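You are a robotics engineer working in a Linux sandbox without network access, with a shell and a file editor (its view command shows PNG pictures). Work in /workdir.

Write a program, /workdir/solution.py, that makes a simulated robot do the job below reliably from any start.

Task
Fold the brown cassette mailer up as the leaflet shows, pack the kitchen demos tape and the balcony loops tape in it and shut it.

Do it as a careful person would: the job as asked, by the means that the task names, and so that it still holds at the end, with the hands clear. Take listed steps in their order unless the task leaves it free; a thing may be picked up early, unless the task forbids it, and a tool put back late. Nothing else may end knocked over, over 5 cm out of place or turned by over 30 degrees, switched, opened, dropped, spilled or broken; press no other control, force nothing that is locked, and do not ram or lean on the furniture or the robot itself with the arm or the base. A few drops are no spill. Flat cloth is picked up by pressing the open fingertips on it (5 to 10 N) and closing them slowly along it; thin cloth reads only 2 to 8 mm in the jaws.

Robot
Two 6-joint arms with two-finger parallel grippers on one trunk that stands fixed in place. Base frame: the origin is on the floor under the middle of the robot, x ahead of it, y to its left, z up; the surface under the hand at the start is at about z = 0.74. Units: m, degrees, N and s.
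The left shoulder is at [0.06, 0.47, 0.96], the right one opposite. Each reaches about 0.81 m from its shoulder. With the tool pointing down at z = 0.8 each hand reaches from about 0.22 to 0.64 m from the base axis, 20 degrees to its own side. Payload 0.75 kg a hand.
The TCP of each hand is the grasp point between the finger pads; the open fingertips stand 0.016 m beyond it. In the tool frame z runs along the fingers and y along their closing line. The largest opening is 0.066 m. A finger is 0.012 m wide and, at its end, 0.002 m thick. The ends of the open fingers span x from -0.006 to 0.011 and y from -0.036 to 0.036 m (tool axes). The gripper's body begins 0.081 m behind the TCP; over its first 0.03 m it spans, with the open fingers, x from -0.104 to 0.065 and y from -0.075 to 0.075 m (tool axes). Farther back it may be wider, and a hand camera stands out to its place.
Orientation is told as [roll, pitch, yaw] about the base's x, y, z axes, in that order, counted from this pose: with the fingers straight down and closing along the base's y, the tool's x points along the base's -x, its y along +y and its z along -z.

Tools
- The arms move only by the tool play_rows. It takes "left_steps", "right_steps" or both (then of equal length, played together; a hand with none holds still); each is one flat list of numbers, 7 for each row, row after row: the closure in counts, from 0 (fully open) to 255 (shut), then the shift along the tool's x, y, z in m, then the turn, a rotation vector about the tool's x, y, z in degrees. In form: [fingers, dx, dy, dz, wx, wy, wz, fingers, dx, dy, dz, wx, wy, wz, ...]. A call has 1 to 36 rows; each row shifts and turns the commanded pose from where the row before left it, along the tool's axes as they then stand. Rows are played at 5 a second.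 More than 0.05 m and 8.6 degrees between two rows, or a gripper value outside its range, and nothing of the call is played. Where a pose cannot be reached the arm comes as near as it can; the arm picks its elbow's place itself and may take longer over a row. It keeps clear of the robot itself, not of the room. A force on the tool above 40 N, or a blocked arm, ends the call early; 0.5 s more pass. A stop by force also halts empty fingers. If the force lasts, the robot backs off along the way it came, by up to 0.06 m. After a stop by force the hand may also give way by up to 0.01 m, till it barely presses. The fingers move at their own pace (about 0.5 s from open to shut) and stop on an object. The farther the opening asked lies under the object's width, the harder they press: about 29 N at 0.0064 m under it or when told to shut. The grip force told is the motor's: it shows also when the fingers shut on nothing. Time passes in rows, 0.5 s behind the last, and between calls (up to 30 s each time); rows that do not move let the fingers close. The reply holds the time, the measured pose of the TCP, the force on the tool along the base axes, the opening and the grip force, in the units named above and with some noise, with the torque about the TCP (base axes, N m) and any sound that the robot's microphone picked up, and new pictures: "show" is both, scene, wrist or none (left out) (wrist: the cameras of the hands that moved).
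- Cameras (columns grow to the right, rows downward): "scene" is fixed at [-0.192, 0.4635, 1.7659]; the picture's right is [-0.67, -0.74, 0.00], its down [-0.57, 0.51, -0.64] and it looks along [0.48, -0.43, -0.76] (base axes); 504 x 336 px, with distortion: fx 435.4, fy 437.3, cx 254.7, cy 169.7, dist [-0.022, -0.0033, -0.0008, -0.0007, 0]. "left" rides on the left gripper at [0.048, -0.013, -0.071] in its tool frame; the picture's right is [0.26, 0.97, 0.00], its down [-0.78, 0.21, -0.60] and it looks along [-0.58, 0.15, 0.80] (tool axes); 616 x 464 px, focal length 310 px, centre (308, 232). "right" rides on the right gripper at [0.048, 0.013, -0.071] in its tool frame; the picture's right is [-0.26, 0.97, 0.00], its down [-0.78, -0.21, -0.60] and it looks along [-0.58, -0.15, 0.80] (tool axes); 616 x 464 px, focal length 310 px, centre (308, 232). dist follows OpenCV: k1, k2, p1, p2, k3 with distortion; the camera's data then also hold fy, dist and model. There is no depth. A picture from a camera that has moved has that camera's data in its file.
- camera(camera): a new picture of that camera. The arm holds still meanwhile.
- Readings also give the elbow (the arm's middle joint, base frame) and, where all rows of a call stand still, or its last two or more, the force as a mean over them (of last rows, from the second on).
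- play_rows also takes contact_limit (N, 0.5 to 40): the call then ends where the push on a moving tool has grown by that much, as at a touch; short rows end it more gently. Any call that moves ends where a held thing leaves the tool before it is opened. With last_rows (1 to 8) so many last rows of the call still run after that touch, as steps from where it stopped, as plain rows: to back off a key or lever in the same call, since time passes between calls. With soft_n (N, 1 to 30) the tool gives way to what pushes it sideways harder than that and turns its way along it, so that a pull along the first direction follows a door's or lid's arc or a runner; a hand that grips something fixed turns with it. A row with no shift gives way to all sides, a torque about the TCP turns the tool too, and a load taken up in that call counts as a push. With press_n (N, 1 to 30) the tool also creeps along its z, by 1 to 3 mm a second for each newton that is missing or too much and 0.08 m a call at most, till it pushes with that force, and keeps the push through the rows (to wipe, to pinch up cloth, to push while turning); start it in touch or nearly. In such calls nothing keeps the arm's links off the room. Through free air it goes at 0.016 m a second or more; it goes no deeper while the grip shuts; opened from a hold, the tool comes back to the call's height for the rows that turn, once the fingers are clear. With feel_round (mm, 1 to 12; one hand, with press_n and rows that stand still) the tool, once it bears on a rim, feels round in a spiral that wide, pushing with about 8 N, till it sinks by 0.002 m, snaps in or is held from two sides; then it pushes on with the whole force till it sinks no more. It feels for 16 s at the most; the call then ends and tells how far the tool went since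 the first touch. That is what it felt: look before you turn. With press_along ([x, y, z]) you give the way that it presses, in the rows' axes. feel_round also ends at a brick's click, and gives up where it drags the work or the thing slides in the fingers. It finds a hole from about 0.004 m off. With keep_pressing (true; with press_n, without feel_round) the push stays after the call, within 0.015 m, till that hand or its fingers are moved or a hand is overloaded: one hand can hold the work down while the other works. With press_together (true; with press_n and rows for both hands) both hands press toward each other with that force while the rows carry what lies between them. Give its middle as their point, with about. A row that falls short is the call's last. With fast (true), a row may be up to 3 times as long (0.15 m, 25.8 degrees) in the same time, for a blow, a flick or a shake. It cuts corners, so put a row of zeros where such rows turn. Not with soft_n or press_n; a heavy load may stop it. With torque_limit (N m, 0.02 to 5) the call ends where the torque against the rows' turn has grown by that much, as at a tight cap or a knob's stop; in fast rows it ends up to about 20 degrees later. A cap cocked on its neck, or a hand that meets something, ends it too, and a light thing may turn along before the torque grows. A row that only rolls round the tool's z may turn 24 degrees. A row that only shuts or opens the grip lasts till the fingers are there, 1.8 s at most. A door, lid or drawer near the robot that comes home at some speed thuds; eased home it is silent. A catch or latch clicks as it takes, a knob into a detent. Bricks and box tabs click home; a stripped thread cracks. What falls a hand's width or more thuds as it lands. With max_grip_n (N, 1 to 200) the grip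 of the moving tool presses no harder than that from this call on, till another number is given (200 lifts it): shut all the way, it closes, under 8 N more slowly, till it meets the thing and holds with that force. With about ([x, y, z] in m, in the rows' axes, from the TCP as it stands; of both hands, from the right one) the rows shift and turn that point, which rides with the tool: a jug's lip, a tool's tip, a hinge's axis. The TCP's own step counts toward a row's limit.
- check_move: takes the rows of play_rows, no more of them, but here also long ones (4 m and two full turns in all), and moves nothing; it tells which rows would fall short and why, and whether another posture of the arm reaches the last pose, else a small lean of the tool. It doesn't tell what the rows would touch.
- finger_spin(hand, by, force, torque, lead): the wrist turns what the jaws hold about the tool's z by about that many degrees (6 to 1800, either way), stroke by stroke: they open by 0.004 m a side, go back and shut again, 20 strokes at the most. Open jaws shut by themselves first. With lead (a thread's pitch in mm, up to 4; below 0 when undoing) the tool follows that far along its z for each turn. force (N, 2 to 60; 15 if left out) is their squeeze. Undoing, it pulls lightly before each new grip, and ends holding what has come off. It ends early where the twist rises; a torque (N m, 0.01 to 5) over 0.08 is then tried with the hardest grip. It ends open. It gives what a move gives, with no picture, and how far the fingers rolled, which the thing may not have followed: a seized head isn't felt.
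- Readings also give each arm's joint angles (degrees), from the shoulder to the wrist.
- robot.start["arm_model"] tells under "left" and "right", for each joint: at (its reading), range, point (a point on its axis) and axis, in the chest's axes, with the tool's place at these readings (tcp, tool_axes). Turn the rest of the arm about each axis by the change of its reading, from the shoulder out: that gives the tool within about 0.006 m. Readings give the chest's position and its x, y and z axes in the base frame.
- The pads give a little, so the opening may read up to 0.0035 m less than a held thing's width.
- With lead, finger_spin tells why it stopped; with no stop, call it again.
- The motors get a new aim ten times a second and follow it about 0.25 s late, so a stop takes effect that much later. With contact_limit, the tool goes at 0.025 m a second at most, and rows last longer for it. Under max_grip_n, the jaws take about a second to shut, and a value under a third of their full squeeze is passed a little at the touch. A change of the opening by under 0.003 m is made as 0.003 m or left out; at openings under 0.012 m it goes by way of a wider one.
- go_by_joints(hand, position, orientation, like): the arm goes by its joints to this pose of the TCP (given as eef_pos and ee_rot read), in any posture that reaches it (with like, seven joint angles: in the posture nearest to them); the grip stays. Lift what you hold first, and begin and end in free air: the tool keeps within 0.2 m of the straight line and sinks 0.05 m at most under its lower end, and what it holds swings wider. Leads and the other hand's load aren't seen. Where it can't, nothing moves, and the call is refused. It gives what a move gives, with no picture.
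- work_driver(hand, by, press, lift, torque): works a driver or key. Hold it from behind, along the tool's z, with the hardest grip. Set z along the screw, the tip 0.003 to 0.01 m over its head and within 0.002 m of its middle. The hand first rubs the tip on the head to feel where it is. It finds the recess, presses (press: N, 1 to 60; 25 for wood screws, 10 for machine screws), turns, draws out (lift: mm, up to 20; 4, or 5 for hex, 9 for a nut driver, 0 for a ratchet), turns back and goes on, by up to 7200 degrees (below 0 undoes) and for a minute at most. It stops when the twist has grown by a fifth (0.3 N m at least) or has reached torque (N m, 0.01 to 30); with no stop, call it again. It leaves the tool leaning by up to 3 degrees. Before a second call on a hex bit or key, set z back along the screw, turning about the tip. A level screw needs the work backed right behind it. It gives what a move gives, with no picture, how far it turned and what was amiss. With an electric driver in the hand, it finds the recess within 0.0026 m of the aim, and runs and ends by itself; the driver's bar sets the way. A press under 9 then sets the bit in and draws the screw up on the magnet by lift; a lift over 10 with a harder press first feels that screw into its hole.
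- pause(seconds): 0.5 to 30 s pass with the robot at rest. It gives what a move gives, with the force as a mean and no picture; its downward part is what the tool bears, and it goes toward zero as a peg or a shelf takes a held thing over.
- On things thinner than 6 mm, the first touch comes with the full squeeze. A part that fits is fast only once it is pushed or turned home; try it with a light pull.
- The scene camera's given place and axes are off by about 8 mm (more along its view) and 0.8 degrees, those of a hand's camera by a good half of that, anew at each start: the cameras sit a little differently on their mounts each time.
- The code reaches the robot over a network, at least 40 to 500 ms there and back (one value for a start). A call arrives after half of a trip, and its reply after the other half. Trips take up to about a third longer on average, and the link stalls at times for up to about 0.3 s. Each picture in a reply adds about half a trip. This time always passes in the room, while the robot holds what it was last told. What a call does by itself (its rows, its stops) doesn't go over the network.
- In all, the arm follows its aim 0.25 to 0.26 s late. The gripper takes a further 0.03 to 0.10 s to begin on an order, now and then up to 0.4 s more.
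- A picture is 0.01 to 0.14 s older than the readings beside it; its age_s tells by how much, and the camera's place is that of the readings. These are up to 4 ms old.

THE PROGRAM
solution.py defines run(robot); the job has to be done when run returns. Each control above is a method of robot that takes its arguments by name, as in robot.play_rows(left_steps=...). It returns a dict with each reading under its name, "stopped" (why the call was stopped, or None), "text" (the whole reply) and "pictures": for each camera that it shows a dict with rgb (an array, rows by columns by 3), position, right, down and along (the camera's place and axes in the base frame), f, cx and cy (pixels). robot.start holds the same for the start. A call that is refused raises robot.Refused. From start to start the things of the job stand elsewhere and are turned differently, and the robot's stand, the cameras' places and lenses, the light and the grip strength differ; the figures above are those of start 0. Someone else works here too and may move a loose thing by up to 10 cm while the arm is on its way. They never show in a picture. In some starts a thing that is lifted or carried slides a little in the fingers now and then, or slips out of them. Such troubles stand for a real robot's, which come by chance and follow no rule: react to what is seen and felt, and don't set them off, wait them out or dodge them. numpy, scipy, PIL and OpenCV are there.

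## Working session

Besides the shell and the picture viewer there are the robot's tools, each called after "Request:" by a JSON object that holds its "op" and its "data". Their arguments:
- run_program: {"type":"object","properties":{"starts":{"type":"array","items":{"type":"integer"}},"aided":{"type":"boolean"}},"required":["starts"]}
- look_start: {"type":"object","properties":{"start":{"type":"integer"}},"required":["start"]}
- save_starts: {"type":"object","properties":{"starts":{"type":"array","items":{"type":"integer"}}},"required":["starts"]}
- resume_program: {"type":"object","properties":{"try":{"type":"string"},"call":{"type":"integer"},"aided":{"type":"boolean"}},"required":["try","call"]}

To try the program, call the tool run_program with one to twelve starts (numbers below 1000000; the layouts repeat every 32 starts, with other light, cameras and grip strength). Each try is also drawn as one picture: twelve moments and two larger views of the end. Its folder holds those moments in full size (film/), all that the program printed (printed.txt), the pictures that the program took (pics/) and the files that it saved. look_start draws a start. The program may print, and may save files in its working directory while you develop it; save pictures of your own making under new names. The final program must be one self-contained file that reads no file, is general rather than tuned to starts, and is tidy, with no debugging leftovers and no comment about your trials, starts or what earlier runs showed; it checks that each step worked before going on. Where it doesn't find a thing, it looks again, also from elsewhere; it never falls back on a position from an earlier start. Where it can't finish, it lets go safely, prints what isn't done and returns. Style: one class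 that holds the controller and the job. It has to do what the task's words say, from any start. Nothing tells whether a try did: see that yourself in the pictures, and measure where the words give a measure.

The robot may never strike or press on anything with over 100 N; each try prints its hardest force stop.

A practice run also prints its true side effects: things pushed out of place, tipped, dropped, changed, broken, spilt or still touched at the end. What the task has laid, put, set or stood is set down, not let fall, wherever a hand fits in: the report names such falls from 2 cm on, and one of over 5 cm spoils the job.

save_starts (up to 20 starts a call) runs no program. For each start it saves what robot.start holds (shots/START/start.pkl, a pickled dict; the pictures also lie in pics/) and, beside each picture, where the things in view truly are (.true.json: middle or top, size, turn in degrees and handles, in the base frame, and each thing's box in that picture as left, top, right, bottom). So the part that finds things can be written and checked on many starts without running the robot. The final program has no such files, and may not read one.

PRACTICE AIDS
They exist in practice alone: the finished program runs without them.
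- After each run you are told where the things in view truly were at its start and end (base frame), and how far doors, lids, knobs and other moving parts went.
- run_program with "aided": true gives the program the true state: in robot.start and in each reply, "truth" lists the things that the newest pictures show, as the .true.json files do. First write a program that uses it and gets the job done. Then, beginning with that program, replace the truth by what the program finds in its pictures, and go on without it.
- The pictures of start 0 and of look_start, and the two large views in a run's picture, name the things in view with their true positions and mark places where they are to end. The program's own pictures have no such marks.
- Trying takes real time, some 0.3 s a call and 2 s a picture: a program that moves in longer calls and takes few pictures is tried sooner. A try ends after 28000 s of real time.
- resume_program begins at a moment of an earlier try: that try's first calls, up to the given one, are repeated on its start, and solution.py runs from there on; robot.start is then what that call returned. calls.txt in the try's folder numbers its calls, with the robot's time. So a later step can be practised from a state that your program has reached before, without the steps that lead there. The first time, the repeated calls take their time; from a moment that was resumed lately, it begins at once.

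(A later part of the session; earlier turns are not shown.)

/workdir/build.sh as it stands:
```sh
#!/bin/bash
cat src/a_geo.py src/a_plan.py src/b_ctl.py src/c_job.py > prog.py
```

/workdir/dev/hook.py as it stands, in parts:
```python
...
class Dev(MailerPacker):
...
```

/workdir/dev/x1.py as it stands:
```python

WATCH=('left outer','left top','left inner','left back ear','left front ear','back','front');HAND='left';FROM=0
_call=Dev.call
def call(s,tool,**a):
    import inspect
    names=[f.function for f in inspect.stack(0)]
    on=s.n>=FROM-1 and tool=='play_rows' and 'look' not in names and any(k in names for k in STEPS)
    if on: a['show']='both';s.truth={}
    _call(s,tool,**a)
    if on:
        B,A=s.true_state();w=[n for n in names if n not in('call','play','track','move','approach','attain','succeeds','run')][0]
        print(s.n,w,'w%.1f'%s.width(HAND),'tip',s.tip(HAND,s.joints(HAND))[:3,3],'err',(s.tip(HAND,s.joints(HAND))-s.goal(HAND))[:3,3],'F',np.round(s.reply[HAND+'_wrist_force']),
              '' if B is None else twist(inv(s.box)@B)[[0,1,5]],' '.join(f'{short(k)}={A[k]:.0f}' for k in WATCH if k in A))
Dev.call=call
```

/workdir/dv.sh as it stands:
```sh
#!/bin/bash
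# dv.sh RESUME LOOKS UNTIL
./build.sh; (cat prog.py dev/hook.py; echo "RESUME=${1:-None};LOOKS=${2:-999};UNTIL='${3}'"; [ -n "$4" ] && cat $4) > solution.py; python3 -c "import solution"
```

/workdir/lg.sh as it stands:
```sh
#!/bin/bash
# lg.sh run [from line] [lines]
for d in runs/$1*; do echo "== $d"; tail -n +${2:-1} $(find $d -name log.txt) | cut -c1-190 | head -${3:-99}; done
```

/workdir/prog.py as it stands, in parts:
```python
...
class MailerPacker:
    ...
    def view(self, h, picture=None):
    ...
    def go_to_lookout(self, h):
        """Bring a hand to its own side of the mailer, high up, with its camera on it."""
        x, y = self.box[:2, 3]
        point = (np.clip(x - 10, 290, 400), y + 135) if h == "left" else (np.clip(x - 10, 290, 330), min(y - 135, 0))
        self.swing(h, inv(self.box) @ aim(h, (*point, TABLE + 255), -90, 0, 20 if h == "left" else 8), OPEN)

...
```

Request:
{"op": "run_program", "data": {"starts": [33,36,38,40,41,44], "aided": true}}

```text
start 33: the program ran to its end; ended at 1398 s after 523 calls; force stops 0; side effects: none; picture: runs/072_start33/film.png
truly, at the start (base frame, m): brown cassette mailer middle [0.353, 0.096, 0.741], turned -80.0 degrees; kitchen demos tape middle [0.461, -0.164, 0.784], turned -96.0 degrees; brown cassette mailer inside top [0.357, 0.097, 0.743], turned -80.0 degrees; balcony loops tape middle [0.453, -0.243, 0.784], turned -96.0 degrees; brown cassette mailer right inner wall middle [0.383, -0.078, 0.741], turned to 0.0 degrees (shut 90.0, open 0.0); brown cassette mailer front wall middle [0.273, 0.083, 0.741], turned to -0.0 degrees (shut 90.0, open 0.0); brown cassette mailer right wall top middle [0.378, -0.047, 0.741], turned to 0.0 degrees (shut 90.0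, open 0.0); tape stand middle [0.457, -0.204, 0.753], turned -96.0 degrees; brown cassette mailer right front ear middle [0.292, -0.019, 0.741], turned to -0.0 degrees (shut 90.0, open 0.0); brown cassette mailer right outer wall middle [0.372, -0.015, 0.741], turned to -0.0 degrees (shut 90.0, open 0.0); brown cassette mailer left front ear middle [0.257, 0.184, 0.741], turned to -0.0 degrees (shut 90.0, open 0.0); brown cassette mailer left outer wall middle [0.334, 0.207, 0.741], turned to -0.0 degrees (shut 90.0, open 0.0); brown cassette mailer right back ear middle [0.45, 0.008, 0.741], turned to 0.0 degrees (shut 90.0, open 0.0); brown cassette mailer left wall top middle [0.329, 0.239, 0.741], turned to 0.0 degrees (shut 90.0, open 0.0); brown cassette mailer back wall middle [0.434, 0.11, 0.741], turned to -0.0 degrees (shut 90.0, open 0.0); brown cassette mailer left inner wall middle [0.324, 0.27, 0.741], turned to 0.0 degrees (shut 90.0, open 0.0)
truly, at the end (base frame, m): brown cassette mailer left wall top middle [0.368, 0.207, 0.8], turned to 85.7 degrees (shut 90.0, open 0.0); brown cassette mailer right wall top middle [0.341, 0.049, 0.8], turned to 90.0 degrees (shut 90.0, open 0.0); brown cassette mailer left lid wing middle [0.367, 0.197, 0.776], turned to 95.7 degrees (shut 90.0, open 0.0); brown cassette mailer left outer wall middle [0.368, 0.21, 0.771], turned to 89.5 degrees (shut 90.0, open 0.0); brown cassette mailer right lid wing middle [0.344, 0.059, 0.776], turned to 95.2 degrees (shut 90.0, open 0.0); brown cassette mailer left inner wall middle [0.367, 0.203, 0.772], turned to 93.6 degrees (shut 90.0, open 0.0); brown cassette mailer right outer wall middle [0.34, 0.046, 0.771], turned to 89.5 degrees (shut 90.0, open 0.0); brown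 cassette mailer right inner wall middle [0.342, 0.053, 0.771], turned to 89.3 degrees (shut 90.0, open 0.0); brown cassette mailer lid middle [0.355, 0.128, 0.797], turned to 91.4 degrees (shut 90.0, open 0.0); brown cassette mailer front wall middle [0.302, 0.137, 0.77], turned to 89.3 degrees (shut 90.0, open 0.0); brown cassette mailer tuck flap middle [0.305, 0.136, 0.769], turned to 88.1 degrees (shut 90.0, open 0.0); brown cassette mailer back wall middle [0.405, 0.119, 0.771], turned to 91.1 degrees (shut 90.0, open 0.0); tape stand middle [0.456, -0.207, 0.753], turned -96.0 degrees
truly, parts that move: brown cassette mailer right inner wall turns from 90 (shut) to 0 (open) degrees: 0 at the start, 0 to 111 on the way, 89.3 at the end; brown cassette mailer front wall turns from 90 (shut) to 0 (open) degrees: -0 at the start, -0 to 131.9 on the way, 89.3 at the end; brown cassette mailer right wall top turns from 90 (shut) to 0 (open) degrees: 0 at the start, 0 to 97.3 on the way, 90 at the end; brown cassette mailer right front ear turns from 90 (shut) to 0 (open) degrees: -0 at the start, -0 to 143.3 on the way, 89.4 at the end; brown cassette mailer right outer wall turns from 90 (shut) to 0 (open) degrees: -0 at the start, -0 to 90.5 on the way, 89.5 at the end; brown cassette mailer left front ear turns from 90 (shut) to 0 (open) degrees: -0 at the start, -19.5 to 145.9 on the way, 89.4 at the end; brown cassette mailer left outer wall turns from 90 (shut) to 0 (open) degrees: -0 at the start, -0 to 90.4 on the way, 89.5 at the end; brown cassette mailer right back ear turns from 90 (shut) to 0 (open) degrees: 0 at the start, -7.8 to 132.2 on the way, 89.5 at the end
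1 setbacks; Done: both tapes are packed and the mailer is shut.

start 36: the program ran to its end; ended at 1376 s after 498 calls; force stops 0; side effects: none; picture: runs/072_start36/film.png
truly, at the start (base frame, m): brown cassette mailer middle [0.324, 0.133, 0.741], turned -94.0 degrees; kitchen demos tape middle [0.417, -0.165, 0.784], turned -94.0 degrees; brown cassette mailer inside top [0.328, 0.133, 0.743], turned -94.0 degrees; balcony loops tape middle [0.412, -0.245, 0.784], turned -94.0 degrees; brown cassette mailer right inner wall middle [0.311, -0.043, 0.741], turned to 0.0 degrees (shut 90.0, open 0.0); brown cassette mailer right wall top middle [0.313, -0.011, 0.741], turned to 0.0 degrees (shut 90.0, open 0.0); tape stand middle [0.415, -0.205, 0.753], turned -94.0 degrees; brown cassette mailer right outer wall middle [0.316, 0.021, 0.741], turned to -0.0 degrees (shut 90.0, open 0.0); brown cassette mailer right back ear middle [0.396, 0.025, 0.741], turned to 0.0 degrees (shut 90.0, open 0.0); brown cassette mailer right front ear middle [0.237, 0.036, 0.741], turned to -0.0 degrees (shut 90.0, open 0.0); brown cassette mailer right lid wing middle [0.479, 0.028, 0.741], turned to 0.0 degrees (shut 90.0, open 0.0); brown cassette mailer front wall middle [0.243, 0.139, 0.741], turned to 0.0 degrees (shut 90.0, open 0.0); brown cassette mailer back wall middle [0.406, 0.127, 0.741], turned to -0.0 degrees (shut 90.0, open 0.0); brown cassette mailer left front ear middle [0.252, 0.242, 0.741], turned to -0.0 degrees (shut 90.0, open 0.0); brown cassette mailer left outer wall middle [0.332, 0.245, 0.741], turned to -0.0 degrees (shut 90.0, open 0.0); brown cassette mailer lid middle [0.485, 0.121, 0.741], turned to -0.0 degrees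 (shut 90.0, open 0.0)
truly, at the end (base frame, m): brown cassette mailer left wall top middle [0.374, 0.199, 0.8], turned to 90.0 degrees (shut 90.0, open 0.0); brown cassette mailer right wall top middle [0.345, 0.041, 0.799], turned to 93.1 degrees (shut 90.0, open 0.0); brown cassette mailer left lid wing middle [0.373, 0.189, 0.776], turned to 94.4 degrees (shut 90.0, open 0.0); brown cassette mailer right lid wing middle [0.348, 0.052, 0.776], turned to 96.8 degrees (shut 90.0, open 0.0); brown cassette mailer right outer wall middle [0.344, 0.038, 0.771], turned to 89.5 degrees (shut 90.0, open 0.0); brown cassette mailer left outer wall middle [0.375, 0.202, 0.771], turned to 89.5 degrees (shut 90.0, open 0.0); brown cassette mailer left inner wall middle [0.373, 0.195, 0.771], turned to 89.3 degrees (shut 90.0, open 0.0); brown cassette mailer right inner wall middle [0.345, 0.045, 0.771], turned to 86.2 degrees (shut 90.0, open 0.0); brown cassette mailer lid middle [0.36, 0.12, 0.797], turned to 91.5 degrees (shut 90.0, open 0.0); brown cassette mailer front wall middle [0.307, 0.13, 0.77], turned to 89.3 degrees (shut 90.0, open 0.0); brown cassette mailer tuck flap middle [0.31, 0.129, 0.769], turned to 88.1 degrees (shut 90.0, open 0.0); brown cassette mailer back wall middle [0.41, 0.111, 0.771], turned to 91.1 degrees (shut 90.0, open 0.0); tape stand middle [0.414, -0.206, 0.753], turned -94.0 degrees
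truly, parts that move: brown cassette mailer right inner wall turns from 90 (shut) to 0 (open) degrees: 0 at the start, 0 to 108.9 on the way, 86.2 at the end; brown cassette mailer right wall top turns from 90 (shut) to 0 (open) degrees: 0 at the start, 0 to 98 on the way, 93.1 at the end; brown cassette mailer right outer wall turns from 90 (shut) to 0 (open) degrees: -0 at the start, -0 to 90.4 on the way, 89.5 at the end; brown cassette mailer right back ear turns from 90 (shut) to 0 (open) degrees: 0 at the start, -8.3 to 134.5 on the way, 89.5 at the end; brown cassette mailer right front ear turns from 90 (shut) to 0 (open) degrees: -0 at the start, -0 to 142.9 on the way, 89.4 at the end; brown cassette mailer right lid wing turns from 90 (shut) to 0 (open) degrees: 0 at the start, 0 to 161.5 on the way, 96.8 at the end; brown cassette mailer front wall turns from 90 (shut) to 0 (open) degrees: 0 at the start, 0 to 131.3 on the way, 89.3 at the end; brown cassette mailer back wall turns from 90 (shut) to 0 (open) degrees: -0 at the start, -0 to 132.7 on the way, 91.1 at the end
0 setbacks; Done: both tapes are packed and the mailer is shut.

start 38: the program ran to its end; ended at 1444 s after 537 calls; force stops 0; side effects: none; picture: runs/072_start38/film.png
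truly, at the start (base frame, m): brown cassette mailer middle [0.353, 0.012, 0.741], turned -100.0 degrees; kitchen demos tape middle [0.482, -0.216, 0.784], turned -97.0 degrees; brown cassette mailer inside top [0.357, 0.011, 0.743], turned -100.0 degrees; balcony loops tape middle [0.472, -0.295, 0.784], turned -97.0 degrees; tape stand middle [0.477, -0.255, 0.753], turned -97.0 degrees; brown cassette mailer right inner wall middle [0.324, -0.162, 0.741], turned to 0.0 degrees (shut 90.0, open 0.0); brown cassette mailer right wall top middle [0.329, -0.131, 0.741], turned to 0.0 degrees (shut 90.0, open 0.0); brown cassette mailer left outer wall middle [0.372, 0.123, 0.741], turned to -0.0 degrees (shut 90.0, open 0.0); brown cassette mailer right back ear middle [0.415, -0.103, 0.741], turned to 0.0 degrees (shut 90.0, open 0.0); brown cassette mailer left front ear middle [0.292, 0.127, 0.741], turned to -0.0 degrees (shut 90.0, open 0.0); brown cassette mailer left wall top middle [0.378, 0.155, 0.741], turned to 0.0 degrees (shut 90.0, open 0.0); brown cassette mailer right outer wall middle [0.334, -0.099, 0.741], turned to -0.0 degrees (shut 90.0, open 0.0); brown cassette mailer front wall middle [0.273, 0.026, 0.741], turned to -0.0 degrees (shut 90.0, open 0.0); brown cassette mailer left inner wall middle [0.383, 0.186, 0.741], turned to 0.0 degrees (shut 90.0, open 0.0); brown cassette mailer left back ear middle [0.45, 0.1, 0.741], turned to 0.0 degrees (shut 90.0, open 0.0); brown cassette mailer right lid wing middle [0.497, -0.107, 0.741], turned to 0.0 degrees (shut 90.0, open 0.0)
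truly, at the end (base frame, m): brown cassette mailer left wall top middle [0.378, 0.2, 0.8], turned to 88.1 degrees (shut 90.0, open 0.0); brown cassette mailer right wall top middle [0.349, 0.042, 0.8], turned to 90.3 degrees (shut 90.0, open 0.0); brown cassette mailer left lid wing middle [0.377, 0.189, 0.776], turned to 96.2 degrees (shut 90.0, open 0.0); brown cassette mailer right lid wing middle [0.352, 0.052, 0.776], turned to 95.4 degrees (shut 90.0, open 0.0); brown cassette mailer left outer wall middle [0.379, 0.203, 0.771], turned to 89.5 degrees (shut 90.0, open 0.0); brown cassette mailer right outer wall middle [0.348, 0.039, 0.771], turned to 89.5 degrees (shut 90.0, open 0.0); brown cassette mailer left inner wall middle [0.377, 0.196, 0.771], turned to 91.2 degrees (shut 90.0, open 0.0); brown cassette mailer right inner wall middle [0.35, 0.046, 0.771], turned to 89.0 degrees (shut 90.0, open 0.0); brown cassette mailer lid middle [0.364, 0.121, 0.797], turned to 91.5 degrees (shut 90.0, open 0.0); brown cassette mailer front wall middle [0.312, 0.13, 0.77], turned to 89.3 degrees (shut 90.0, open 0.0); brown cassette mailer tuck flap middle [0.314, 0.13, 0.769], turned to 88.1 degrees (shut 90.0, open 0.0); brown cassette mailer back wall middle [0.415, 0.111, 0.771], turned to 91.1 degrees (shut 90.0, open 0.0); tape stand middle [0.477, -0.257, 0.753], turned -97.0 degrees
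truly, parts that move: brown cassette mailer right inner wall turns from 90 (shut) to 0 (open) degrees: 0 at the start, 0 to 109.4 on the way, 89 at the end; brown cassette mailer right wall top turns from 90 (shut) to 0 (open) degrees: 0 at the start, 0 to 92.8 on the way, 90.3 at the end; brown cassette mailer left outer wall turns from 90 (shut) to 0 (open) degrees: -0 at the start, -0 to 90.4 on the way, 89.5 at the end; brown cassette mailer right back ear turns from 90 (shut) to 0 (open) degrees: 0 at the start, -8.2 to 132.1 on the way, 89.5 at the end; brown cassette mailer left front ear turns from 90 (shut) to 0 (open) degrees: -0 at the start, -19 to 148.1 on the way, 89.4 at the end; brown cassette mailer left wall top turns from 90 (shut) to 0 (open) degrees: 0 at the start, 0 to 99.2 on the way, 88.1 at the end; brown cassette mailer right outer wall turns from 90 (shut) to 0 (open) degrees: -0 at the start, -0 to 90.4 on the way, 89.5 at the end; brown cassette mailer front wall turns from 90 (shut) to 0 (open) degrees: -0 at the start, -0 to 133 on the way, 89.3 at the end
3 setbacks; Done: both tapes are packed and the mailer is shut.

start 40: the program ran to its end; ended at 1322 s after 499 calls; force stops 0; side effects: none; picture: runs/072_start40/film.png
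truly, at the start (base frame, m): brown cassette mailer middle [0.314, 0.056, 0.741], turned -91.0 degrees; kitchen demos tape middle [0.448, -0.232, 0.784], turned -106.0 degrees; brown cassette mailer inside top [0.318, 0.055, 0.743], turned -91.0 degrees; balcony loops tape middle [0.426, -0.309, 0.784], turned -106.0 degrees; brown cassette mailer back wall middle [0.395, 0.054, 0.741], turned to -0.0 degrees (shut 90.0, open 0.0); brown cassette mailer left outer wall middle [0.316, 0.168, 0.741], turned to -0.0 degrees (shut 90.0, open 0.0); brown cassette mailer left back ear middle [0.396, 0.156, 0.741], turned to 0.0 degrees (shut 90.0, open 0.0); brown cassette mailer left wall top middle [0.317, 0.2, 0.741], turned to 0.0 degrees (shut 90.0, open 0.0); brown cassette mailer front wall middle [0.232, 0.057, 0.741], turned to 0.0 degrees (shut 90.0, open 0.0); brown cassette mailer left front ear middle [0.236, 0.16, 0.741], turned to -0.0 degrees (shut 90.0, open 0.0); brown cassette mailer lid middle [0.475, 0.052, 0.741], turned to -0.0 degrees (shut 90.0, open 0.0); brown cassette mailer left inner wall middle [0.318, 0.232, 0.741], turned to 0.0 degrees (shut 90.0, open 0.0); brown cassette mailer left lid wing middle [0.478, 0.145, 0.741], turned to 0.0 degrees (shut 90.0, open 0.0); tape stand middle [0.437, -0.27, 0.753], turned -106.0 degrees; brown cassette mailer right back ear middle [0.391, -0.049, 0.741], turned to 0.0 degrees (shut 90.0, open 0.0); brown cassette mailer right outer wall middle [0.311, -0.057, 0.741], turned to -0.0 degrees (shut 90.0, open 0.0)
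truly, at the end (base frame, m): brown cassette mailer middle [0.34, 0.121, 0.741], turned -95.0 degrees; kitchen demos tape middle [0.448, -0.232, 0.784], turned -106.0 degrees; brown cassette mailer inside top [0.344, 0.121, 0.743], turned -95.0 degrees; balcony loops tape middle [0.426, -0.309, 0.784], turned -106.0 degrees; brown cassette mailer right lid wing middle [0.418, 0.021, 0.845], turned to -1.2 degrees (shut 90.0, open 0.0); brown cassette mailer tuck flap middle [0.45, 0.111, 0.917], turned to -0.0 degrees (shut 90.0, open 0.0); brown cassette mailer left lid wing middle [0.435, 0.206, 0.845], turned to 0.1 degrees (shut 90.0, open 0.0); brown cassette mailer right inner wall middle [0.331, 0.018, 0.801], turned to 72.0 degrees (shut 90.0, open 0.0); brown cassette mailer right wall top middle [0.329, -0.006, 0.783], turned to 37.0 degrees (shut 90.0, open 0.0); brown cassette mailer lid middle [0.426, 0.113, 0.845], turned to -0.2 degrees (shut 90.0, open 0.0); brown cassette mailer left front ear middle [0.313, 0.205, 0.773], turned to 88.8 degrees (shut 90.0, open 0.0); brown cassette mailer right back ear middle [0.372, 0.031, 0.775], turned to 72.5 degrees (shut 90.0, open 0.0); brown cassette mailer right front ear middle [0.297, 0.044, 0.773], turned to 86.5 degrees (shut 90.0, open 0.0); brown cassette mailer left back ear middle [0.389, 0.206, 0.774], turned to 68.2 degrees (shut 90.0, open 0.0); brown cassette mailer right outer wall middle [0.331, 0.017, 0.761], turned to 41.1 degrees (shut 90.0, open 0.0); brown cassette mailer left inner wall middle [0.357, 0.296, 0.755], turned to 0.7 degrees (shut 90.0, open 0.0)
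truly, parts that move: brown cassette mailer back wall turns from 90 (shut) to 0 (open) degrees: -0 at the start, -0.1 to 132.4 on the way, 72 at the end; brown cassette mailer left outer wall turns from 90 (shut) to 0 (open) degrees: -0 at the start, -0 to 23.6 on the way, 8.2 at the end; brown cassette mailer left back ear turns from 90 (shut) to 0 (open) degrees: 0 at the start, -21.3 to 132.8 on the way, 68.2 at the end; brown cassette mailer left wall top turns from 90 (shut) to 0 (open) degrees: 0 at the start, 0 to 2.1 on the way, 0.7 at the end; brown cassette mailer front wall turns from 90 (shut) to 0 (open) degrees: 0 at the start, 0 to 131.6 on the way, 78.4 at the end; brown cassette mailer left front ear turns from 90 (shut) to 0 (open) degrees: -0 at the start, -20.1 to 148.5 on the way, 88.8 at the end; brown cassette mailer lid turns from 90 (shut) to 0 (open) degrees: -0 at the start, -0.5 to 0.4 on the way, -0.2 at the end; brown cassette mailer left inner wall turns from 90 (shut) to 0 (open) degrees: 0 at the start, 0 to 0.9 on the way, 0.7 at the end
1 setbacks; stopped by hook

start 41: the program ran to its end; ended at 1484 s after 501 calls; force stops 0; side effects: none; picture: runs/072_start41/film.png
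truly, at the start (base frame, m): brown cassette mailer middle [0.395, 0.118, 0.741], turned -79.0 degrees; kitchen demos tape middle [0.442, -0.173, 0.784], turned -82.0 degrees; brown cassette mailer inside top [0.399, 0.119, 0.743], turned -79.0 degrees; balcony loops tape middle [0.453, -0.252, 0.784], turned -82.0 degrees; brown cassette mailer front wall middle [0.316, 0.102, 0.741], turned to 0.0 degrees (shut 90.0, open 0.0); brown cassette mailer left front ear middle [0.296, 0.203, 0.741], turned to -0.0 degrees (shut 90.0, open 0.0); brown cassette mailer right inner wall middle [0.43, -0.055, 0.741], turned to 0.0 degrees (shut 90.0, open 0.0); brown cassette mailer right front ear middle [0.337, 0.001, 0.741], turned to -0.0 degrees (shut 90.0, open 0.0); brown cassette mailer left outer wall middle [0.373, 0.228, 0.741], turned to -0.0 degrees (shut 90.0, open 0.0); brown cassette mailer right wall top middle [0.424, -0.024, 0.741], turned to 0.0 degrees (shut 90.0, open 0.0); tape stand middle [0.448, -0.212, 0.753], turned -82.0 degrees; brown cassette mailer right outer wall middle [0.418, 0.008, 0.741], turned to -0.0 degrees (shut 90.0, open 0.0); brown cassette mailer back wall middle [0.475, 0.134, 0.741], turned to -0.0 degrees (shut 90.0, open 0.0); brown cassette mailer left wall top middle [0.366, 0.26, 0.741], turned to 0.0 degrees (shut 90.0, open 0.0); brown cassette mailer left back ear middle [0.453, 0.235, 0.741], turned to 0.0 degrees (shut 90.0, open 0.0); brown cassette mailer left inner wall middle [0.36, 0.291, 0.741], turned to 0.0 degrees (shut 90.0, open 0.0)
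truly, at the end (base frame, m): brown cassette mailer right wall top middle [0.334, 0.044, 0.799], turned to 92.9 degrees (shut 90.0, open 0.0); brown cassette mailer left wall top middle [0.364, 0.202, 0.8], turned to 89.8 degrees (shut 90.0, open 0.0); brown cassette mailer right lid wing middle [0.337, 0.054, 0.776], turned to 95.4 degrees (shut 90.0, open 0.0); brown cassette mailer right outer wall middle [0.334, 0.041, 0.771], turned to 89.5 degrees (shut 90.0, open 0.0); brown cassette mailer left lid wing middle [0.363, 0.192, 0.776], turned to 94.8 degrees (shut 90.0, open 0.0); brown cassette mailer right inner wall middle [0.335, 0.048, 0.771], turned to 86.3 degrees (shut 90.0, open 0.0); brown cassette mailer left outer wall middle [0.365, 0.205, 0.771], turned to 89.5 degrees (shut 90.0, open 0.0); brown cassette mailer left inner wall middle [0.363, 0.198, 0.771], turned to 89.5 degrees (shut 90.0, open 0.0); brown cassette mailer lid middle [0.35, 0.123, 0.797], turned to 91.4 degrees (shut 90.0, open 0.0); brown cassette mailer front wall middle [0.297, 0.133, 0.77], turned to 89.3 degrees (shut 90.0, open 0.0); brown cassette mailer tuck flap middle [0.3, 0.132, 0.769], turned to 88.1 degrees (shut 90.0, open 0.0); brown cassette mailer back wall middle [0.4, 0.113, 0.771], turned to 91.1 degrees (shut 90.0, open 0.0); tape stand middle [0.448, -0.214, 0.753], turned -81.0 degrees
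truly, parts that move: brown cassette mailer front wall turns from 90 (shut) to 0 (open) degrees: 0 at the start, 0 to 131.6 on the way, 89.3 at the end; brown cassette mailer left front ear turns from 90 (shut) to 0 (open) degrees: -0 at the start, -19.9 to 143.6 on the way, 89.4 at the end; brown cassette mailer right inner wall turns from 90 (shut) to 0 (open) degrees: 0 at the start, 0 to 108.3 on the way, 86.3 at the end; brown cassette mailer right front ear turns from 90 (shut) to 0 (open) degrees: -0 at the start, -0 to 145.6 on the way, 89.4 at the end; brown cassette mailer left outer wall turns from 90 (shut) to 0 (open) degrees: -0 at the start, -0.1 to 90.4 on the way, 89.5 at the end; brown cassette mailer right wall top turns from 90 (shut) to 0 (open) degrees: 0 at the start, 0 to 98.2 on the way, 92.9 at the end; brown cassette mailer right outer wall turns from 90 (shut) to 0 (open) degrees: -0 at the start, -0.1 to 90.5 on the way, 89.5 at the end; brown cassette mailer back wall turns from 90 (shut) to 0 (open) degrees: -0 at the start, -0.2 to 130 on the way, 91.1 at the end
0 setbacks; Done: both tapes are packed and the mailer is shut.

start 44: the program ran to its end; ended at 1306 s after 437 calls; force stops 0; side effects: none; picture: runs/072_start44/film.png
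truly, at the start (base frame, m): brown cassette mailer middle [0.298, 0.127, 0.741], turned -71.0 degrees; kitchen demos tape middle [0.387, -0.116, 0.784], turned -94.0 degrees; brown cassette mailer inside top [0.302, 0.128, 0.743], turned -71.0 degrees; balcony loops tape middle [0.381, -0.196, 0.784], turned -94.0 degrees; tape stand middle [0.384, -0.156, 0.753], turned -94.0 degrees; brown cassette mailer right inner wall middle [0.355, -0.04, 0.741], turned to 0.0 degrees (shut 90.0, open 0.0); brown cassette mailer right wall top middle [0.345, -0.01, 0.741], turned to 0.0 degrees (shut 90.0, open 0.0); brown cassette mailer right outer wall middle [0.335, 0.02, 0.741], turned to -0.0 degrees (shut 90.0, open 0.0); brown cassette mailer left back ear middle [0.34, 0.25, 0.741], turned to 0.0 degrees (shut 90.0, open 0.0); brown cassette mailer back wall middle [0.375, 0.153, 0.741], turned to -0.0 degrees (shut 90.0, open 0.0); brown cassette mailer left lid wing middle [0.421, 0.267, 0.741], turned to 0.0 degrees (shut 90.0, open 0.0); brown cassette mailer lid middle [0.451, 0.179, 0.741], turned to -0.0 degrees (shut 90.0, open 0.0); blue synth plug middle [0.52, -0.306, 0.747], turned -90.0 degrees; brown cassette mailer left outer wall middle [0.261, 0.233, 0.741], turned to -0.0 degrees (shut 90.0, open 0.0); brown cassette mailer right front ear middle [0.256, 0.003, 0.741], turned to -0.0 degrees (shut 90.0, open 0.0); brown cassette mailer right back ear middle [0.407, 0.055, 0.741], turned to 0.0 degrees (shut 90.0, open 0.0)
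truly, at the end (base frame, m): brown cassette mailer middle [0.338, 0.12, 0.741], turned -95.0 degrees; kitchen demos tape middle [0.387, -0.116, 0.784], turned -94.0 degrees; brown cassette mailer inside top [0.342, 0.12, 0.743], turned -95.0 degrees; balcony loops tape middle [0.381, -0.196, 0.784], turned -94.0 degrees; brown cassette mailer right lid wing middle [0.425, 0.019, 0.842], turned to -1.2 degrees (shut 90.0, open 0.0); brown cassette mailer tuck flap middle [0.461, 0.11, 0.912], turned to -0.0 degrees (shut 90.0, open 0.0); brown cassette mailer right inner wall middle [0.329, 0.017, 0.802], turned to 70.4 degrees (shut 90.0, open 0.0); brown cassette mailer left lid wing middle [0.44, 0.205, 0.843], turned to 0.3 degrees (shut 90.0, open 0.0); brown cassette mailer right wall top middle [0.327, -0.007, 0.784], turned to 36.3 degrees (shut 90.0, open 0.0); brown cassette mailer lid middle [0.432, 0.112, 0.842], turned to -0.5 degrees (shut 90.0, open 0.0); brown cassette mailer right back ear middle [0.373, 0.03, 0.775], turned to 73.4 degrees (shut 90.0, open 0.0); brown cassette mailer right front ear middle [0.295, 0.042, 0.774], turned to 86.1 degrees (shut 90.0, open 0.0); brown cassette mailer left front ear middle [0.308, 0.209, 0.773], turned to 74.4 degrees (shut 90.0, open 0.0); brown cassette mailer right outer wall middle [0.329, 0.015, 0.761], turned to 41.8 degrees (shut 90.0, open 0.0); brown cassette mailer left back ear middle [0.388, 0.205, 0.775], turned to 68.2 degrees (shut 90.0, open 0.0); brown cassette mailer left inner wall middle [0.353, 0.295, 0.756], turned to 1.0 degrees (shut 90.0, open 0.0)
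truly, parts that move: brown cassette mailer right inner wall turns from 90 (shut) to 0 (open) degrees: 0 at the start, 0 to 120.9 on the way, 70.4 at the end; brown cassette mailer right wall top turns from 90 (shut) to 0 (open) degrees: 0 at the start, 0 to 67.5 on the way, 36.3 at the end; brown cassette mailer right outer wall turns from 90 (shut) to 0 (open) degrees: -0 at the start, -0 to 90.5 on the way, 41.8 at the end; brown cassette mailer left back ear turns from 90 (shut) to 0 (open) degrees: 0 at the start, -21 to 130 on the way, 68.2 at the end; brown cassette mailer back wall turns from 90 (shut) to 0 (open) degrees: -0 at the start, -0.1 to 132.1 on the way, 67.7 at the end; brown cassette mailer left lid wing turns from 90 (shut) to 0 (open) degrees: 0 at the start, 0 to 0.5 on the way, 0.3 at the end; brown cassette mailer lid turns from 90 (shut) to 0 (open) degrees: -0 at the start, -0.5 to 0.4 on the way, -0.5 at the end; brown cassette mailer left outer wall turns from 90 (shut) to 0 (open) degrees: -0 at the start, -0 to 23 on the way, 8.4 at the end
2 setbacks; stopped by hook
```

```bash
cd /workdir && ./lg.sh 072_start40 1 70; ./lg.sh 072_start44 8 50
```

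```text
== runs/072_start40
48 CAL True good [8, 10] cpu 4 [-0.5  0.4 -0.  -0.7  1.6  2.7] [ 0.2  0.1 -0.1  0.9 -0.6  2.5]
52 t110 box 313,58,-1 e[-1.3  2.3 -0. ] q0.97 c0 
66 t134 box 310,189,-4 e[-3.4  3.2 -0.1] q0.95 c0 ba=-0/0 lbe=-0/0
83 t166 box 309,190,-4 e[-3.1  2.9  0.5] q0.94 c0 ba=-0/0 lbe=12/12
98 t196 box 308,187,-4 e[-2.9  3.6  0.3] q0.94 c0 ba=-0/0 lbe=27/28
112 t221 box 311,212,0 e[-3.2  3.1  0.1] q0.96 c0 ba=-0/-0 lbe=27/28
130 t296 box 423,216,-8 e[-3.3  4.1  0.7] q0.93 c0 ba=77/76 lbe=-4/-4
147 t328 box 423,217,-8 e[-3.8  4.3  0.5] q0.93 c0 fr=-0 lfe=13/13
163 t359 box 423,216,-6 e[-3.8  3.8  0.1] q0.93 c0 fr=-0 lfe=31/30
182 t434 box 349,196,-6 e[-3.3  3.6  0.1] q0.93 c0 fr=79 lfe=-0/-0
213 t559 box 352,196,-6 e[-3.3  3.1  0.9] q0.95 c0 fr=79 ba=64 lfe=95/89 lbe=84/78
241 t688 box 353,194,-6 e[-3.8  4.  -0.1] q0.96 c1 fr=79/78 ba=63/63 lfe=95/89 lbe=84/78 rfe=88/89 rbe=82/80
270 t781 box 342,125,-5 e[-2.5  3.3  0.3] q0.89 c1 fr=79/78 ba=64/64 lfe=93/89 lbe=83/78 lo=0/9 ro=51/51 rt=27/28 ri=2/1
  squared fr=81 ba=90 lbe=77 lfe=88
  close_side calls 35
342 t931 box 339,96,-2 e[-1.6  4.4  0.8] q0.74 c1 fr=78/78 ba=76/76 lfe=32/84 lbe=83/63 lo=0/9 rbe=90/76 ro=-6/41 rt=0/35 ri=0/71
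369 t1024 box 339,123,-5 e[-3.1  3.4  0.9] q0.87 c1 fr=79/78 ba=73/73 lfe=61/84 lbe=83/63 lo=0/10 rbe=90/75 ro=42/42 rt=42/35 ri=66/71
Setback: the right arm would pass a joint's limit
392 t1091 box 352,212,-5 e[-3.7  3.2  0.4] q0.83 c1 fr=79/78 ba=71 lfe=73/75 lbe=82/63 lo=0/10 rbe=89/75 ro=43/42 rt=47/35 ri=68/71
410 t1132 box 340,124,-5 e[-2.6  2.9  0.4] q0.87 c1 fr=79/78 ba=71/71 lfe=75/75 lbe=81/63 lo=0/10 rbe=89/75 ro=42/42 rt=43/35 ri=66/71
  squared fr=78 ba=84 lbe=62 lfe=76
  close_side calls 35
483 t1284 box 342,100,-4 e[-2.1  3.6  0.8] q0.80 c1 fr=78/78 ba=74/74 lfe=30/89 lbe=81/68 lo=0/8 rbe=90/72 ro=44/41 rt=47/37 ri=67/72
499 t1322 box 338,125,-5 e[-2.   3.6  0.1] q0.88 c0 lfe=30/89 lbe=80/68 lo=0/8 rbe=89/72 rt=43/37 ri=67/72
stopped by hook
== runs/072_start44
145 t364 box 420,217,-7 e[-2.5  2.1 -0.3] q0.92 c0 fr=-0 lfe=13/13
161 t400 box 420,216,-5 e[-2.8  1.1 -0.5] q0.92 c0 fr=0 lfe=30/30
178 t476 box 348,192,-7 e[-3.3  1.3 -0.2] q0.94 c0 fr=78 lfe=-2/-1
208 t608 box 347,192,-7 e[-2.3  1.5 -0.5] q0.97 c1 fr=78 ba=62 lfe=92/86 lbe=83/76
237 t746 box 347,194,-7 e[-2.2  2.4 -0.2] q0.97 c0 fr=78/77 ba=62/62 lfe=92/86 lbe=83/76 rfe=89/88 rbe=82/80
265 t845 box 339,122,-5 e[-2.4  2.1 -0.5] q0.85 c0 fr=77/77 ba=63/63 lfe=91/85 lbe=83/76 lo=0/9 ro=51/51 rt=28/29 ri=3/1
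  squared fr=78 ba=91 lbe=74 lfe=85
  close_side calls 35
340 t1016 box 337,96,-2 e[-1.5  2.2 -0.5] q0.71 c4 fr=76/76 ba=72/72 lfe=33/86 lbe=82/68 lo=0/8 rbe=89/73 ro=8/41 rt=0/36 ri=0/71
368 t1120 box 340,125,-4 e[-2.1  1.5 -0.3] q0.87 c1 fr=77/77 ba=70/70 lfe=62/86 lbe=81/68 lo=0/9 rbe=89/73 ro=42/42 rt=42/36 ri=66/71
Setback: the right arm would pass a joint's limit
386 t1168 box 362,210,-2 e[-2.3  1.3 -0.2] q0.85 c1 fr=77/77 ba=68/68 lfe=60/78 lbe=81/68 lo=0/9 ro=43 rt=47/36 ri=67/70
403 t1213 box 338,123,-5 e[-2.1  2.   0.1] q0.87 c1 fr=77/77 ba=68/68 lfe=68/78 lbe=80/68 lo=0/9 rfe=91/86 rbe=88/73 ro=41/42 rt=42/36 ri=66/70
Setback: the right arm would pass a joint's limit
421 t1262 box 364,210,-1 e[-1.9  1.3 -0.4] q0.86 c1 fr=77/77 ba=67/68 lfe=74/74 lbe=80/68 lo=0/8 rfe=91/86 ro=43 rt=47/36 ri=67/70
437 t1306 box 336,122,-5 e[-2.5  1.8  0. ] q0.88 c0 lbe=79/68 lo=0/8 rfe=92/86 rbe=87/73 rt=42/36
stopped by hook
```

```bash
cd /workdir && for s in 33 36 38 41; do echo == $s; grep -E "Setback|STOP|squared|close_side|heard" runs/072_start$s/log.txt | cut -c1-150; done
```

```text
== 33
  squared fr=85 ba=90 lbe=77 lfe=85
  275 STOP stopped in row 10 (right hand): the held thing left the tool; the commanded pose
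  281 heard click, click
  close_side calls 11
  325 STOP stopped in row 10 (left hand): the held thing left the tool; the commanded pose 
  331 heard click, click
  close_side calls 11
  399 STOP stopped in row 5 (right hand): the held thing left the tool; the commanded pose 
Setback: the right hand does not hold the balcony loops tape: it is 0.0 mm open
== 36
  squared fr=85 ba=90 lbe=79 lfe=87
  281 heard click, click
  close_side calls 10
  327 heard click, click
  close_side calls 10
== 38
  squared fr=83 ba=86 lbe=78 lfe=88
  275 heard click, click
  close_side calls 10
  325 heard click, click
  close_side calls 10
Setback: the balcony loops tape is not to be seen
Setback: the balcony loops tape is not to be seen
Setback: the balcony loops tape is not to be seen
== 41
  squared fr=86 ba=90 lbe=77 lfe=85
  275 heard click, click
  close_side calls 10
  323 heard click, click
  close_side calls 10
```

```bash
cd /workdir && (echo "FIRST=4;STEPS=('square_walls',)"; cat dev/x1.py; cat <<'E'
WATCH=('back','front','left back ear','left front ear')
def _rs(s,h):
    s.go_to_lookout('right');s.view('right');raise Stop
Dev.reach_side=_rs
E
) > /tmp/x.py; ./dv.sh "('072_start44',265)" 20 "" /tmp/x.py; grep -n "balcony" -B3 -A3 runs/072_start33/log.txt runs/072_start38/log.txt | cut -c1-200
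```

```text
runs/072_start33/log.txt-26-  held up -1.1
runs/072_start33/log.txt-27-386 t1019 box 362,118,-10 e[ 4.2 -2.7 -1.1] q0.93 c0 
runs/072_start33/log.txt-28-  lies [13.1 -0.2] -89 [4.  0.3] [13.3 -0.9 11. ]
runs/072_start33/log.txt:29:  393 balcony loops tape [ 452.1 -248.9] -6.5 ([0.453, -0.245, 0.784], -6.0)
runs/072_start33/log.txt-30-  399 STOP stopped in row 5 (right hand): the held thing left the tool; the commanded pose 
runs/072_start33/log.txt:31:Setback: the right hand does not hold the balcony loops tape: it is 0.0 mm open
runs/072_start33/log.txt-32-409 t1054 box 362,118,-10 e[ 4.3 -2.8 -1.1] q0.92 c0 
runs/072_start33/log.txt-33-  lies [13.  -1.5] -90 [2. 0.] [13.3 -0.9 11. ]
runs/072_start33/log.txt:34:  414 balcony loops tape [ 446.2 -249. ] -6.7 ([0.447, -0.245, 0.784], -6.0)
runs/072_start33/log.txt-35-436 t1105 box 362,118,-10 e[ 4.3 -2.8 -1.2] q0.92 c0 
runs/072_start33/log.txt-36-  lies [-20.5   1.5] -90 [-10. -67.] [13.3 -0.9 11. ]
runs/072_start33/log.txt-37-  centre [16.5  0.5] (array([16.3, -0.5, 28. ]), np.float64(128.0), 90) [ 0. -3.]
--
runs/072_start38/log.txt-24-  held up -0.1
runs/072_start38/log.txt-25-383 t1023 box 358,117,-10 e[-5.3 -2.8 -0.1] q0.95 c0 
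runs/072_start38/log.txt-26-  lies [13.   2.7] 89 [3.6 1.2] [12.8  2.3 11. ]
runs/072_start38/log.txt:27:Setback: the balcony loops tape is not to be seen
runs/072_start38/log.txt-28-394 t1046 box 358,117,-10 e[-5.3 -2.8 -0.1] q0.93 c0 
runs/072_start38/log.txt-29-  lies [12.6  2.7] 89 [3.3 0.3] [12.8  2.3 11. ]
runs/072_start38/log.txt:30:Setback: the balcony loops tape is not to be seen
runs/072_start38/log.txt-31-405 t1070 box 358,117,-10 e[-5.2 -2.8 -0.1] q0.95 c0 
runs/072_start38/log.txt-32-  lies [12.7  3.3] 89 [4.4 0.4] [12.8  2.3 11. ]
runs/072_start38/log.txt:33:Setback: the balcony loops tape is not to be seen
runs/072_start38/log.txt-34-416 t1092 box 358,117,-10 e[-5.3 -2.9 -0.1] q0.94 c0 
runs/072_start38/log.txt-35-  lies [13.   2.5] -90 [ 4. -0.] [12.8  2.3 11. ]
runs/072_start38/log.txt:36:  425 balcony loops tape [ 464.7 -296.7] -7.2 ([0.472, -0.295, 0.784], -7.0)
runs/072_start38/log.txt-37-448 t1148 box 359,117,-10 e[-4.9 -2.8 -0.1] q0.95 c0 
runs/072_start38/log.txt-38-  lies [-20.5   1.5] -90 [ -8. -67.] [12.8  2.3 11. ]
runs/072_start38/log.txt-39-  centre [16.   5.5] (array([15.8,  2.8, 28. ]), np.float64(14.0), 90) [ 2. -4.]
```

Request:
{"op": "resume_program", "data": {"try": "072_start44", "call": 265, "aided": true}}

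```text
start 44: the program ran to its end; ended at 874 s after 10 calls; force stops 0; side effects: tape mailer left front ear is still touched; tape mailer left back ear is still touched; picture: runs/073_start44/film.png
truly, at the start (base frame, m): brown cassette mailer middle [0.298, 0.127, 0.741], turned -71.0 degrees; kitchen demos tape middle [0.387, -0.116, 0.784], turned -94.0 degrees; brown cassette mailer inside top [0.302, 0.128, 0.743], turned -71.0 degrees; balcony loops tape middle [0.381, -0.196, 0.784], turned -94.0 degrees; tape stand middle [0.384, -0.156, 0.753], turned -94.0 degrees; brown cassette mailer right inner wall middle [0.355, -0.04, 0.741], turned to 0.0 degrees (shut 90.0, open 0.0); brown cassette mailer right wall top middle [0.345, -0.01, 0.741], turned to 0.0 degrees (shut 90.0, open 0.0); brown cassette mailer right outer wall middle [0.335, 0.02, 0.741], turned to -0.0 degrees (shut 90.0, open 0.0); brown cassette mailer left back ear middle [0.34, 0.25, 0.741], turned to 0.0 degrees (shut 90.0, open 0.0); brown cassette mailer back wall middle [0.375, 0.153, 0.741], turned to -0.0 degrees (shut 90.0, open 0.0); brown cassette mailer left lid wing middle [0.421, 0.267, 0.741], turned to 0.0 degrees (shut 90.0, open 0.0); brown cassette mailer lid middle [0.451, 0.179, 0.741], turned to -0.0 degrees (shut 90.0, open 0.0); blue synth plug middle [0.52, -0.306, 0.747], turned -90.0 degrees; brown cassette mailer left outer wall middle [0.261, 0.233, 0.741], turned to -0.0 degrees (shut 90.0, open 0.0); brown cassette mailer right front ear middle [0.256, 0.003, 0.741], turned to -0.0 degrees (shut 90.0, open 0.0); brown cassette mailer right back ear middle [0.407, 0.055, 0.741], turned to 0.0 degrees (shut 90.0, open 0.0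)
truly, at the end (base frame, m): brown cassette mailer middle [0.342, 0.12, 0.742], turned -95.0 degrees; kitchen demos tape middle [0.387, -0.116, 0.784], turned -94.0 degrees; brown cassette mailer inside top [0.346, 0.119, 0.743], turned -95.0 degrees; balcony loops tape middle [0.381, -0.196, 0.784], turned -94.0 degrees; brown cassette mailer left front ear middle [0.313, 0.204, 0.774], turned to 85.9 degrees (shut 90.0, open 0.0); brown cassette mailer left back ear middle [0.382, 0.203, 0.77], turned to 73.7 degrees (shut 90.0, open 0.0); brown cassette mailer left outer wall middle [0.352, 0.231, 0.746], turned to 8.6 degrees (shut 90.0, open 0.0); brown cassette mailer left wall top middle [0.355, 0.263, 0.751], turned to 1.1 degrees (shut 90.0, open 0.0); brown cassette mailer left lid wing middle [0.408, 0.207, 0.851], turned to 0.3 degrees (shut 90.0, open 0.0); brown cassette mailer left inner wall middle [0.358, 0.294, 0.757], turned to 1.1 degrees (shut 90.0, open 0.0); brown cassette mailer back wall middle [0.396, 0.115, 0.771], turned to 87.5 degrees (shut 90.0, open 0.0); brown cassette mailer front wall middle [0.283, 0.125, 0.769], turned to 77.0 degrees (shut 90.0, open 0.0); brown cassette mailer lid middle [0.4, 0.114, 0.85], turned to -0.5 degrees (shut 90.0, open 0.0); brown cassette mailer tuck flap middle [0.404, 0.114, 0.926], turned to -0.0 degrees (shut 90.0, open 0.0); brown cassette mailer right lid wing middle [0.391, 0.022, 0.851], turned to 0.3 degrees (shut 90.0, open 0.0); brown cassette mailer right front ear middle [0.298, 0.043, 0.774], turned to 87.5 degrees (shut 90.0, open 0.0)
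truly, parts that move: brown cassette mailer right inner wall turns from 90 (shut) to 0 (open) degrees: 0 at the start, 0 to 12 on the way, 1.4 at the end; brown cassette mailer right wall top turns from 90 (shut) to 0 (open) degrees: 0 at the start, 0 to 52.3 on the way, 29.2 at the end; brown cassette mailer right outer wall turns from 90 (shut) to 0 (open) degrees: -0 at the start, -0 to 90.5 on the way, 51 at the end; brown cassette mailer left back ear turns from 90 (shut) to 0 (open) degrees: 0 at the start, -21 to 130 on the way, 73.7 at the end; brown cassette mailer back wall turns from 90 (shut) to 0 (open) degrees: -0 at the start, -0.1 to 132.1 on the way, 87.5 at the end; brown cassette mailer left lid wing turns from 90 (shut) to 0 (open) degrees: 0 at the start, 0 to 0.5 on the way, 0.3 at the end; brown cassette mailer lid turns from 90 (shut) to 0 (open) degrees: -0 at the start, -0.6 to 0.4 on the way, -0.5 at the end; brown cassette mailer left outer wall turns from 90 (shut) to 0 (open) degrees: -0 at the start, -0 to 21.4 on the way, 8.6 at the end
0 setbacks; stopped by hook
```

```bash
cd /workdir && cat runs/073_start44/log.txt | cut -c1-200; ls runs/073_start44/pics; cat mont.py
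```

```text
267 swing w51.9 tip [ 10.  103.6 134.1] err [-0.3  0.1  2.9] F [ 2. -0.  2.] [ 2.4 -2.1  0.5] ba=63 fr=77 lbe=76 lfe=85
268 square_walls w51.9 tip [ 9.3 72.1 66.6] err [-1.  -0.8  1.1] F [-4.  2.  3.] [ 2.4 -2.1  0.5] ba=63 fr=77 lbe=76 lfe=85
269 settle w51.9 tip [10.9 72.3 65.7] err [ 0.6 -0.6  0.3] F [-4.  1.  1.] [ 2.4 -2.1  0.5] ba=63 fr=77 lbe=76 lfe=85
270 square_walls w51.9 tip [11.9 73.5 59. ] err [1.6 0.6 3.5] F [ 0. -0.  2.] [ 2.4 -2.1  0.5] ba=63 fr=77 lbe=76 lfe=85
271 square_walls w51.6 tip [12.1 74.1 58.2] err [1.8 1.2 2.7] F [2. 0. 8.] [ 2.4 -2.1  0.5] ba=64 fr=77 lbe=76 lfe=85
272 square_walls w15.6 tip [ 1.3 74.8 44.9] err [-2.   1.9 -0.7] F [ 2. -0.  4.] [ 3.4 -2.  -0.5] ba=87 fr=77 lbe=74 lfe=86
  squared fr=77 ba=87 lbe=74 lfe=86
stopped by hook
313_right.json
313_right.png
315_left.json
315_left.png
315_scene.json
315_scene.png
316_left.json
316_left.png
316_scene.json
316_scene.png
317_left.json
317_left.png
317_scene.json
317_scene.png
318_left.json
318_left.png
318_scene.json
318_scene.png
319_left.json
319_left.png
319_scene.json
319_scene.png
320_left.json
320_left.png
320_scene.json
320_scene.png
321_scene.json
321_scene.png
323_right.json
323_right.png
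import sys
from PIL import Image, ImageDraw
# mont.py cols scale files...
cols=int(sys.argv[1]); sc=float(sys.argv[2]); fs=sys.argv[3:]
ims=[Image.open(f).convert('RGB') for f in fs]
ims=[i.resize((int(i.width*sc),int(i.height*sc)),Image.LANCZOS) for i in ims]
w=max(i.width for i in ims);h=max(i.height for i in ims)
W=Image.new('RGB',(w*cols,h*((len(ims)+cols-1)//cols)))
d=ImageDraw.Draw(W)
for k,i in enumerate(ims):
    W.paste(i,(w*(k%cols),h*(k//cols))); d.text((w*(k%cols)+3,h*(k//cols)+3),fs[k].split('/')[-1],fill=(255,255,0))
W.save('/workdir/m.png')
```

```bash
cd /workdir && P=runs/073_start44/pics; python3 mont.py 2 .9 $P/317_left.png $P/319_left.png $P/320_left.png $P/323_right.png
```

```text
(no output)
```

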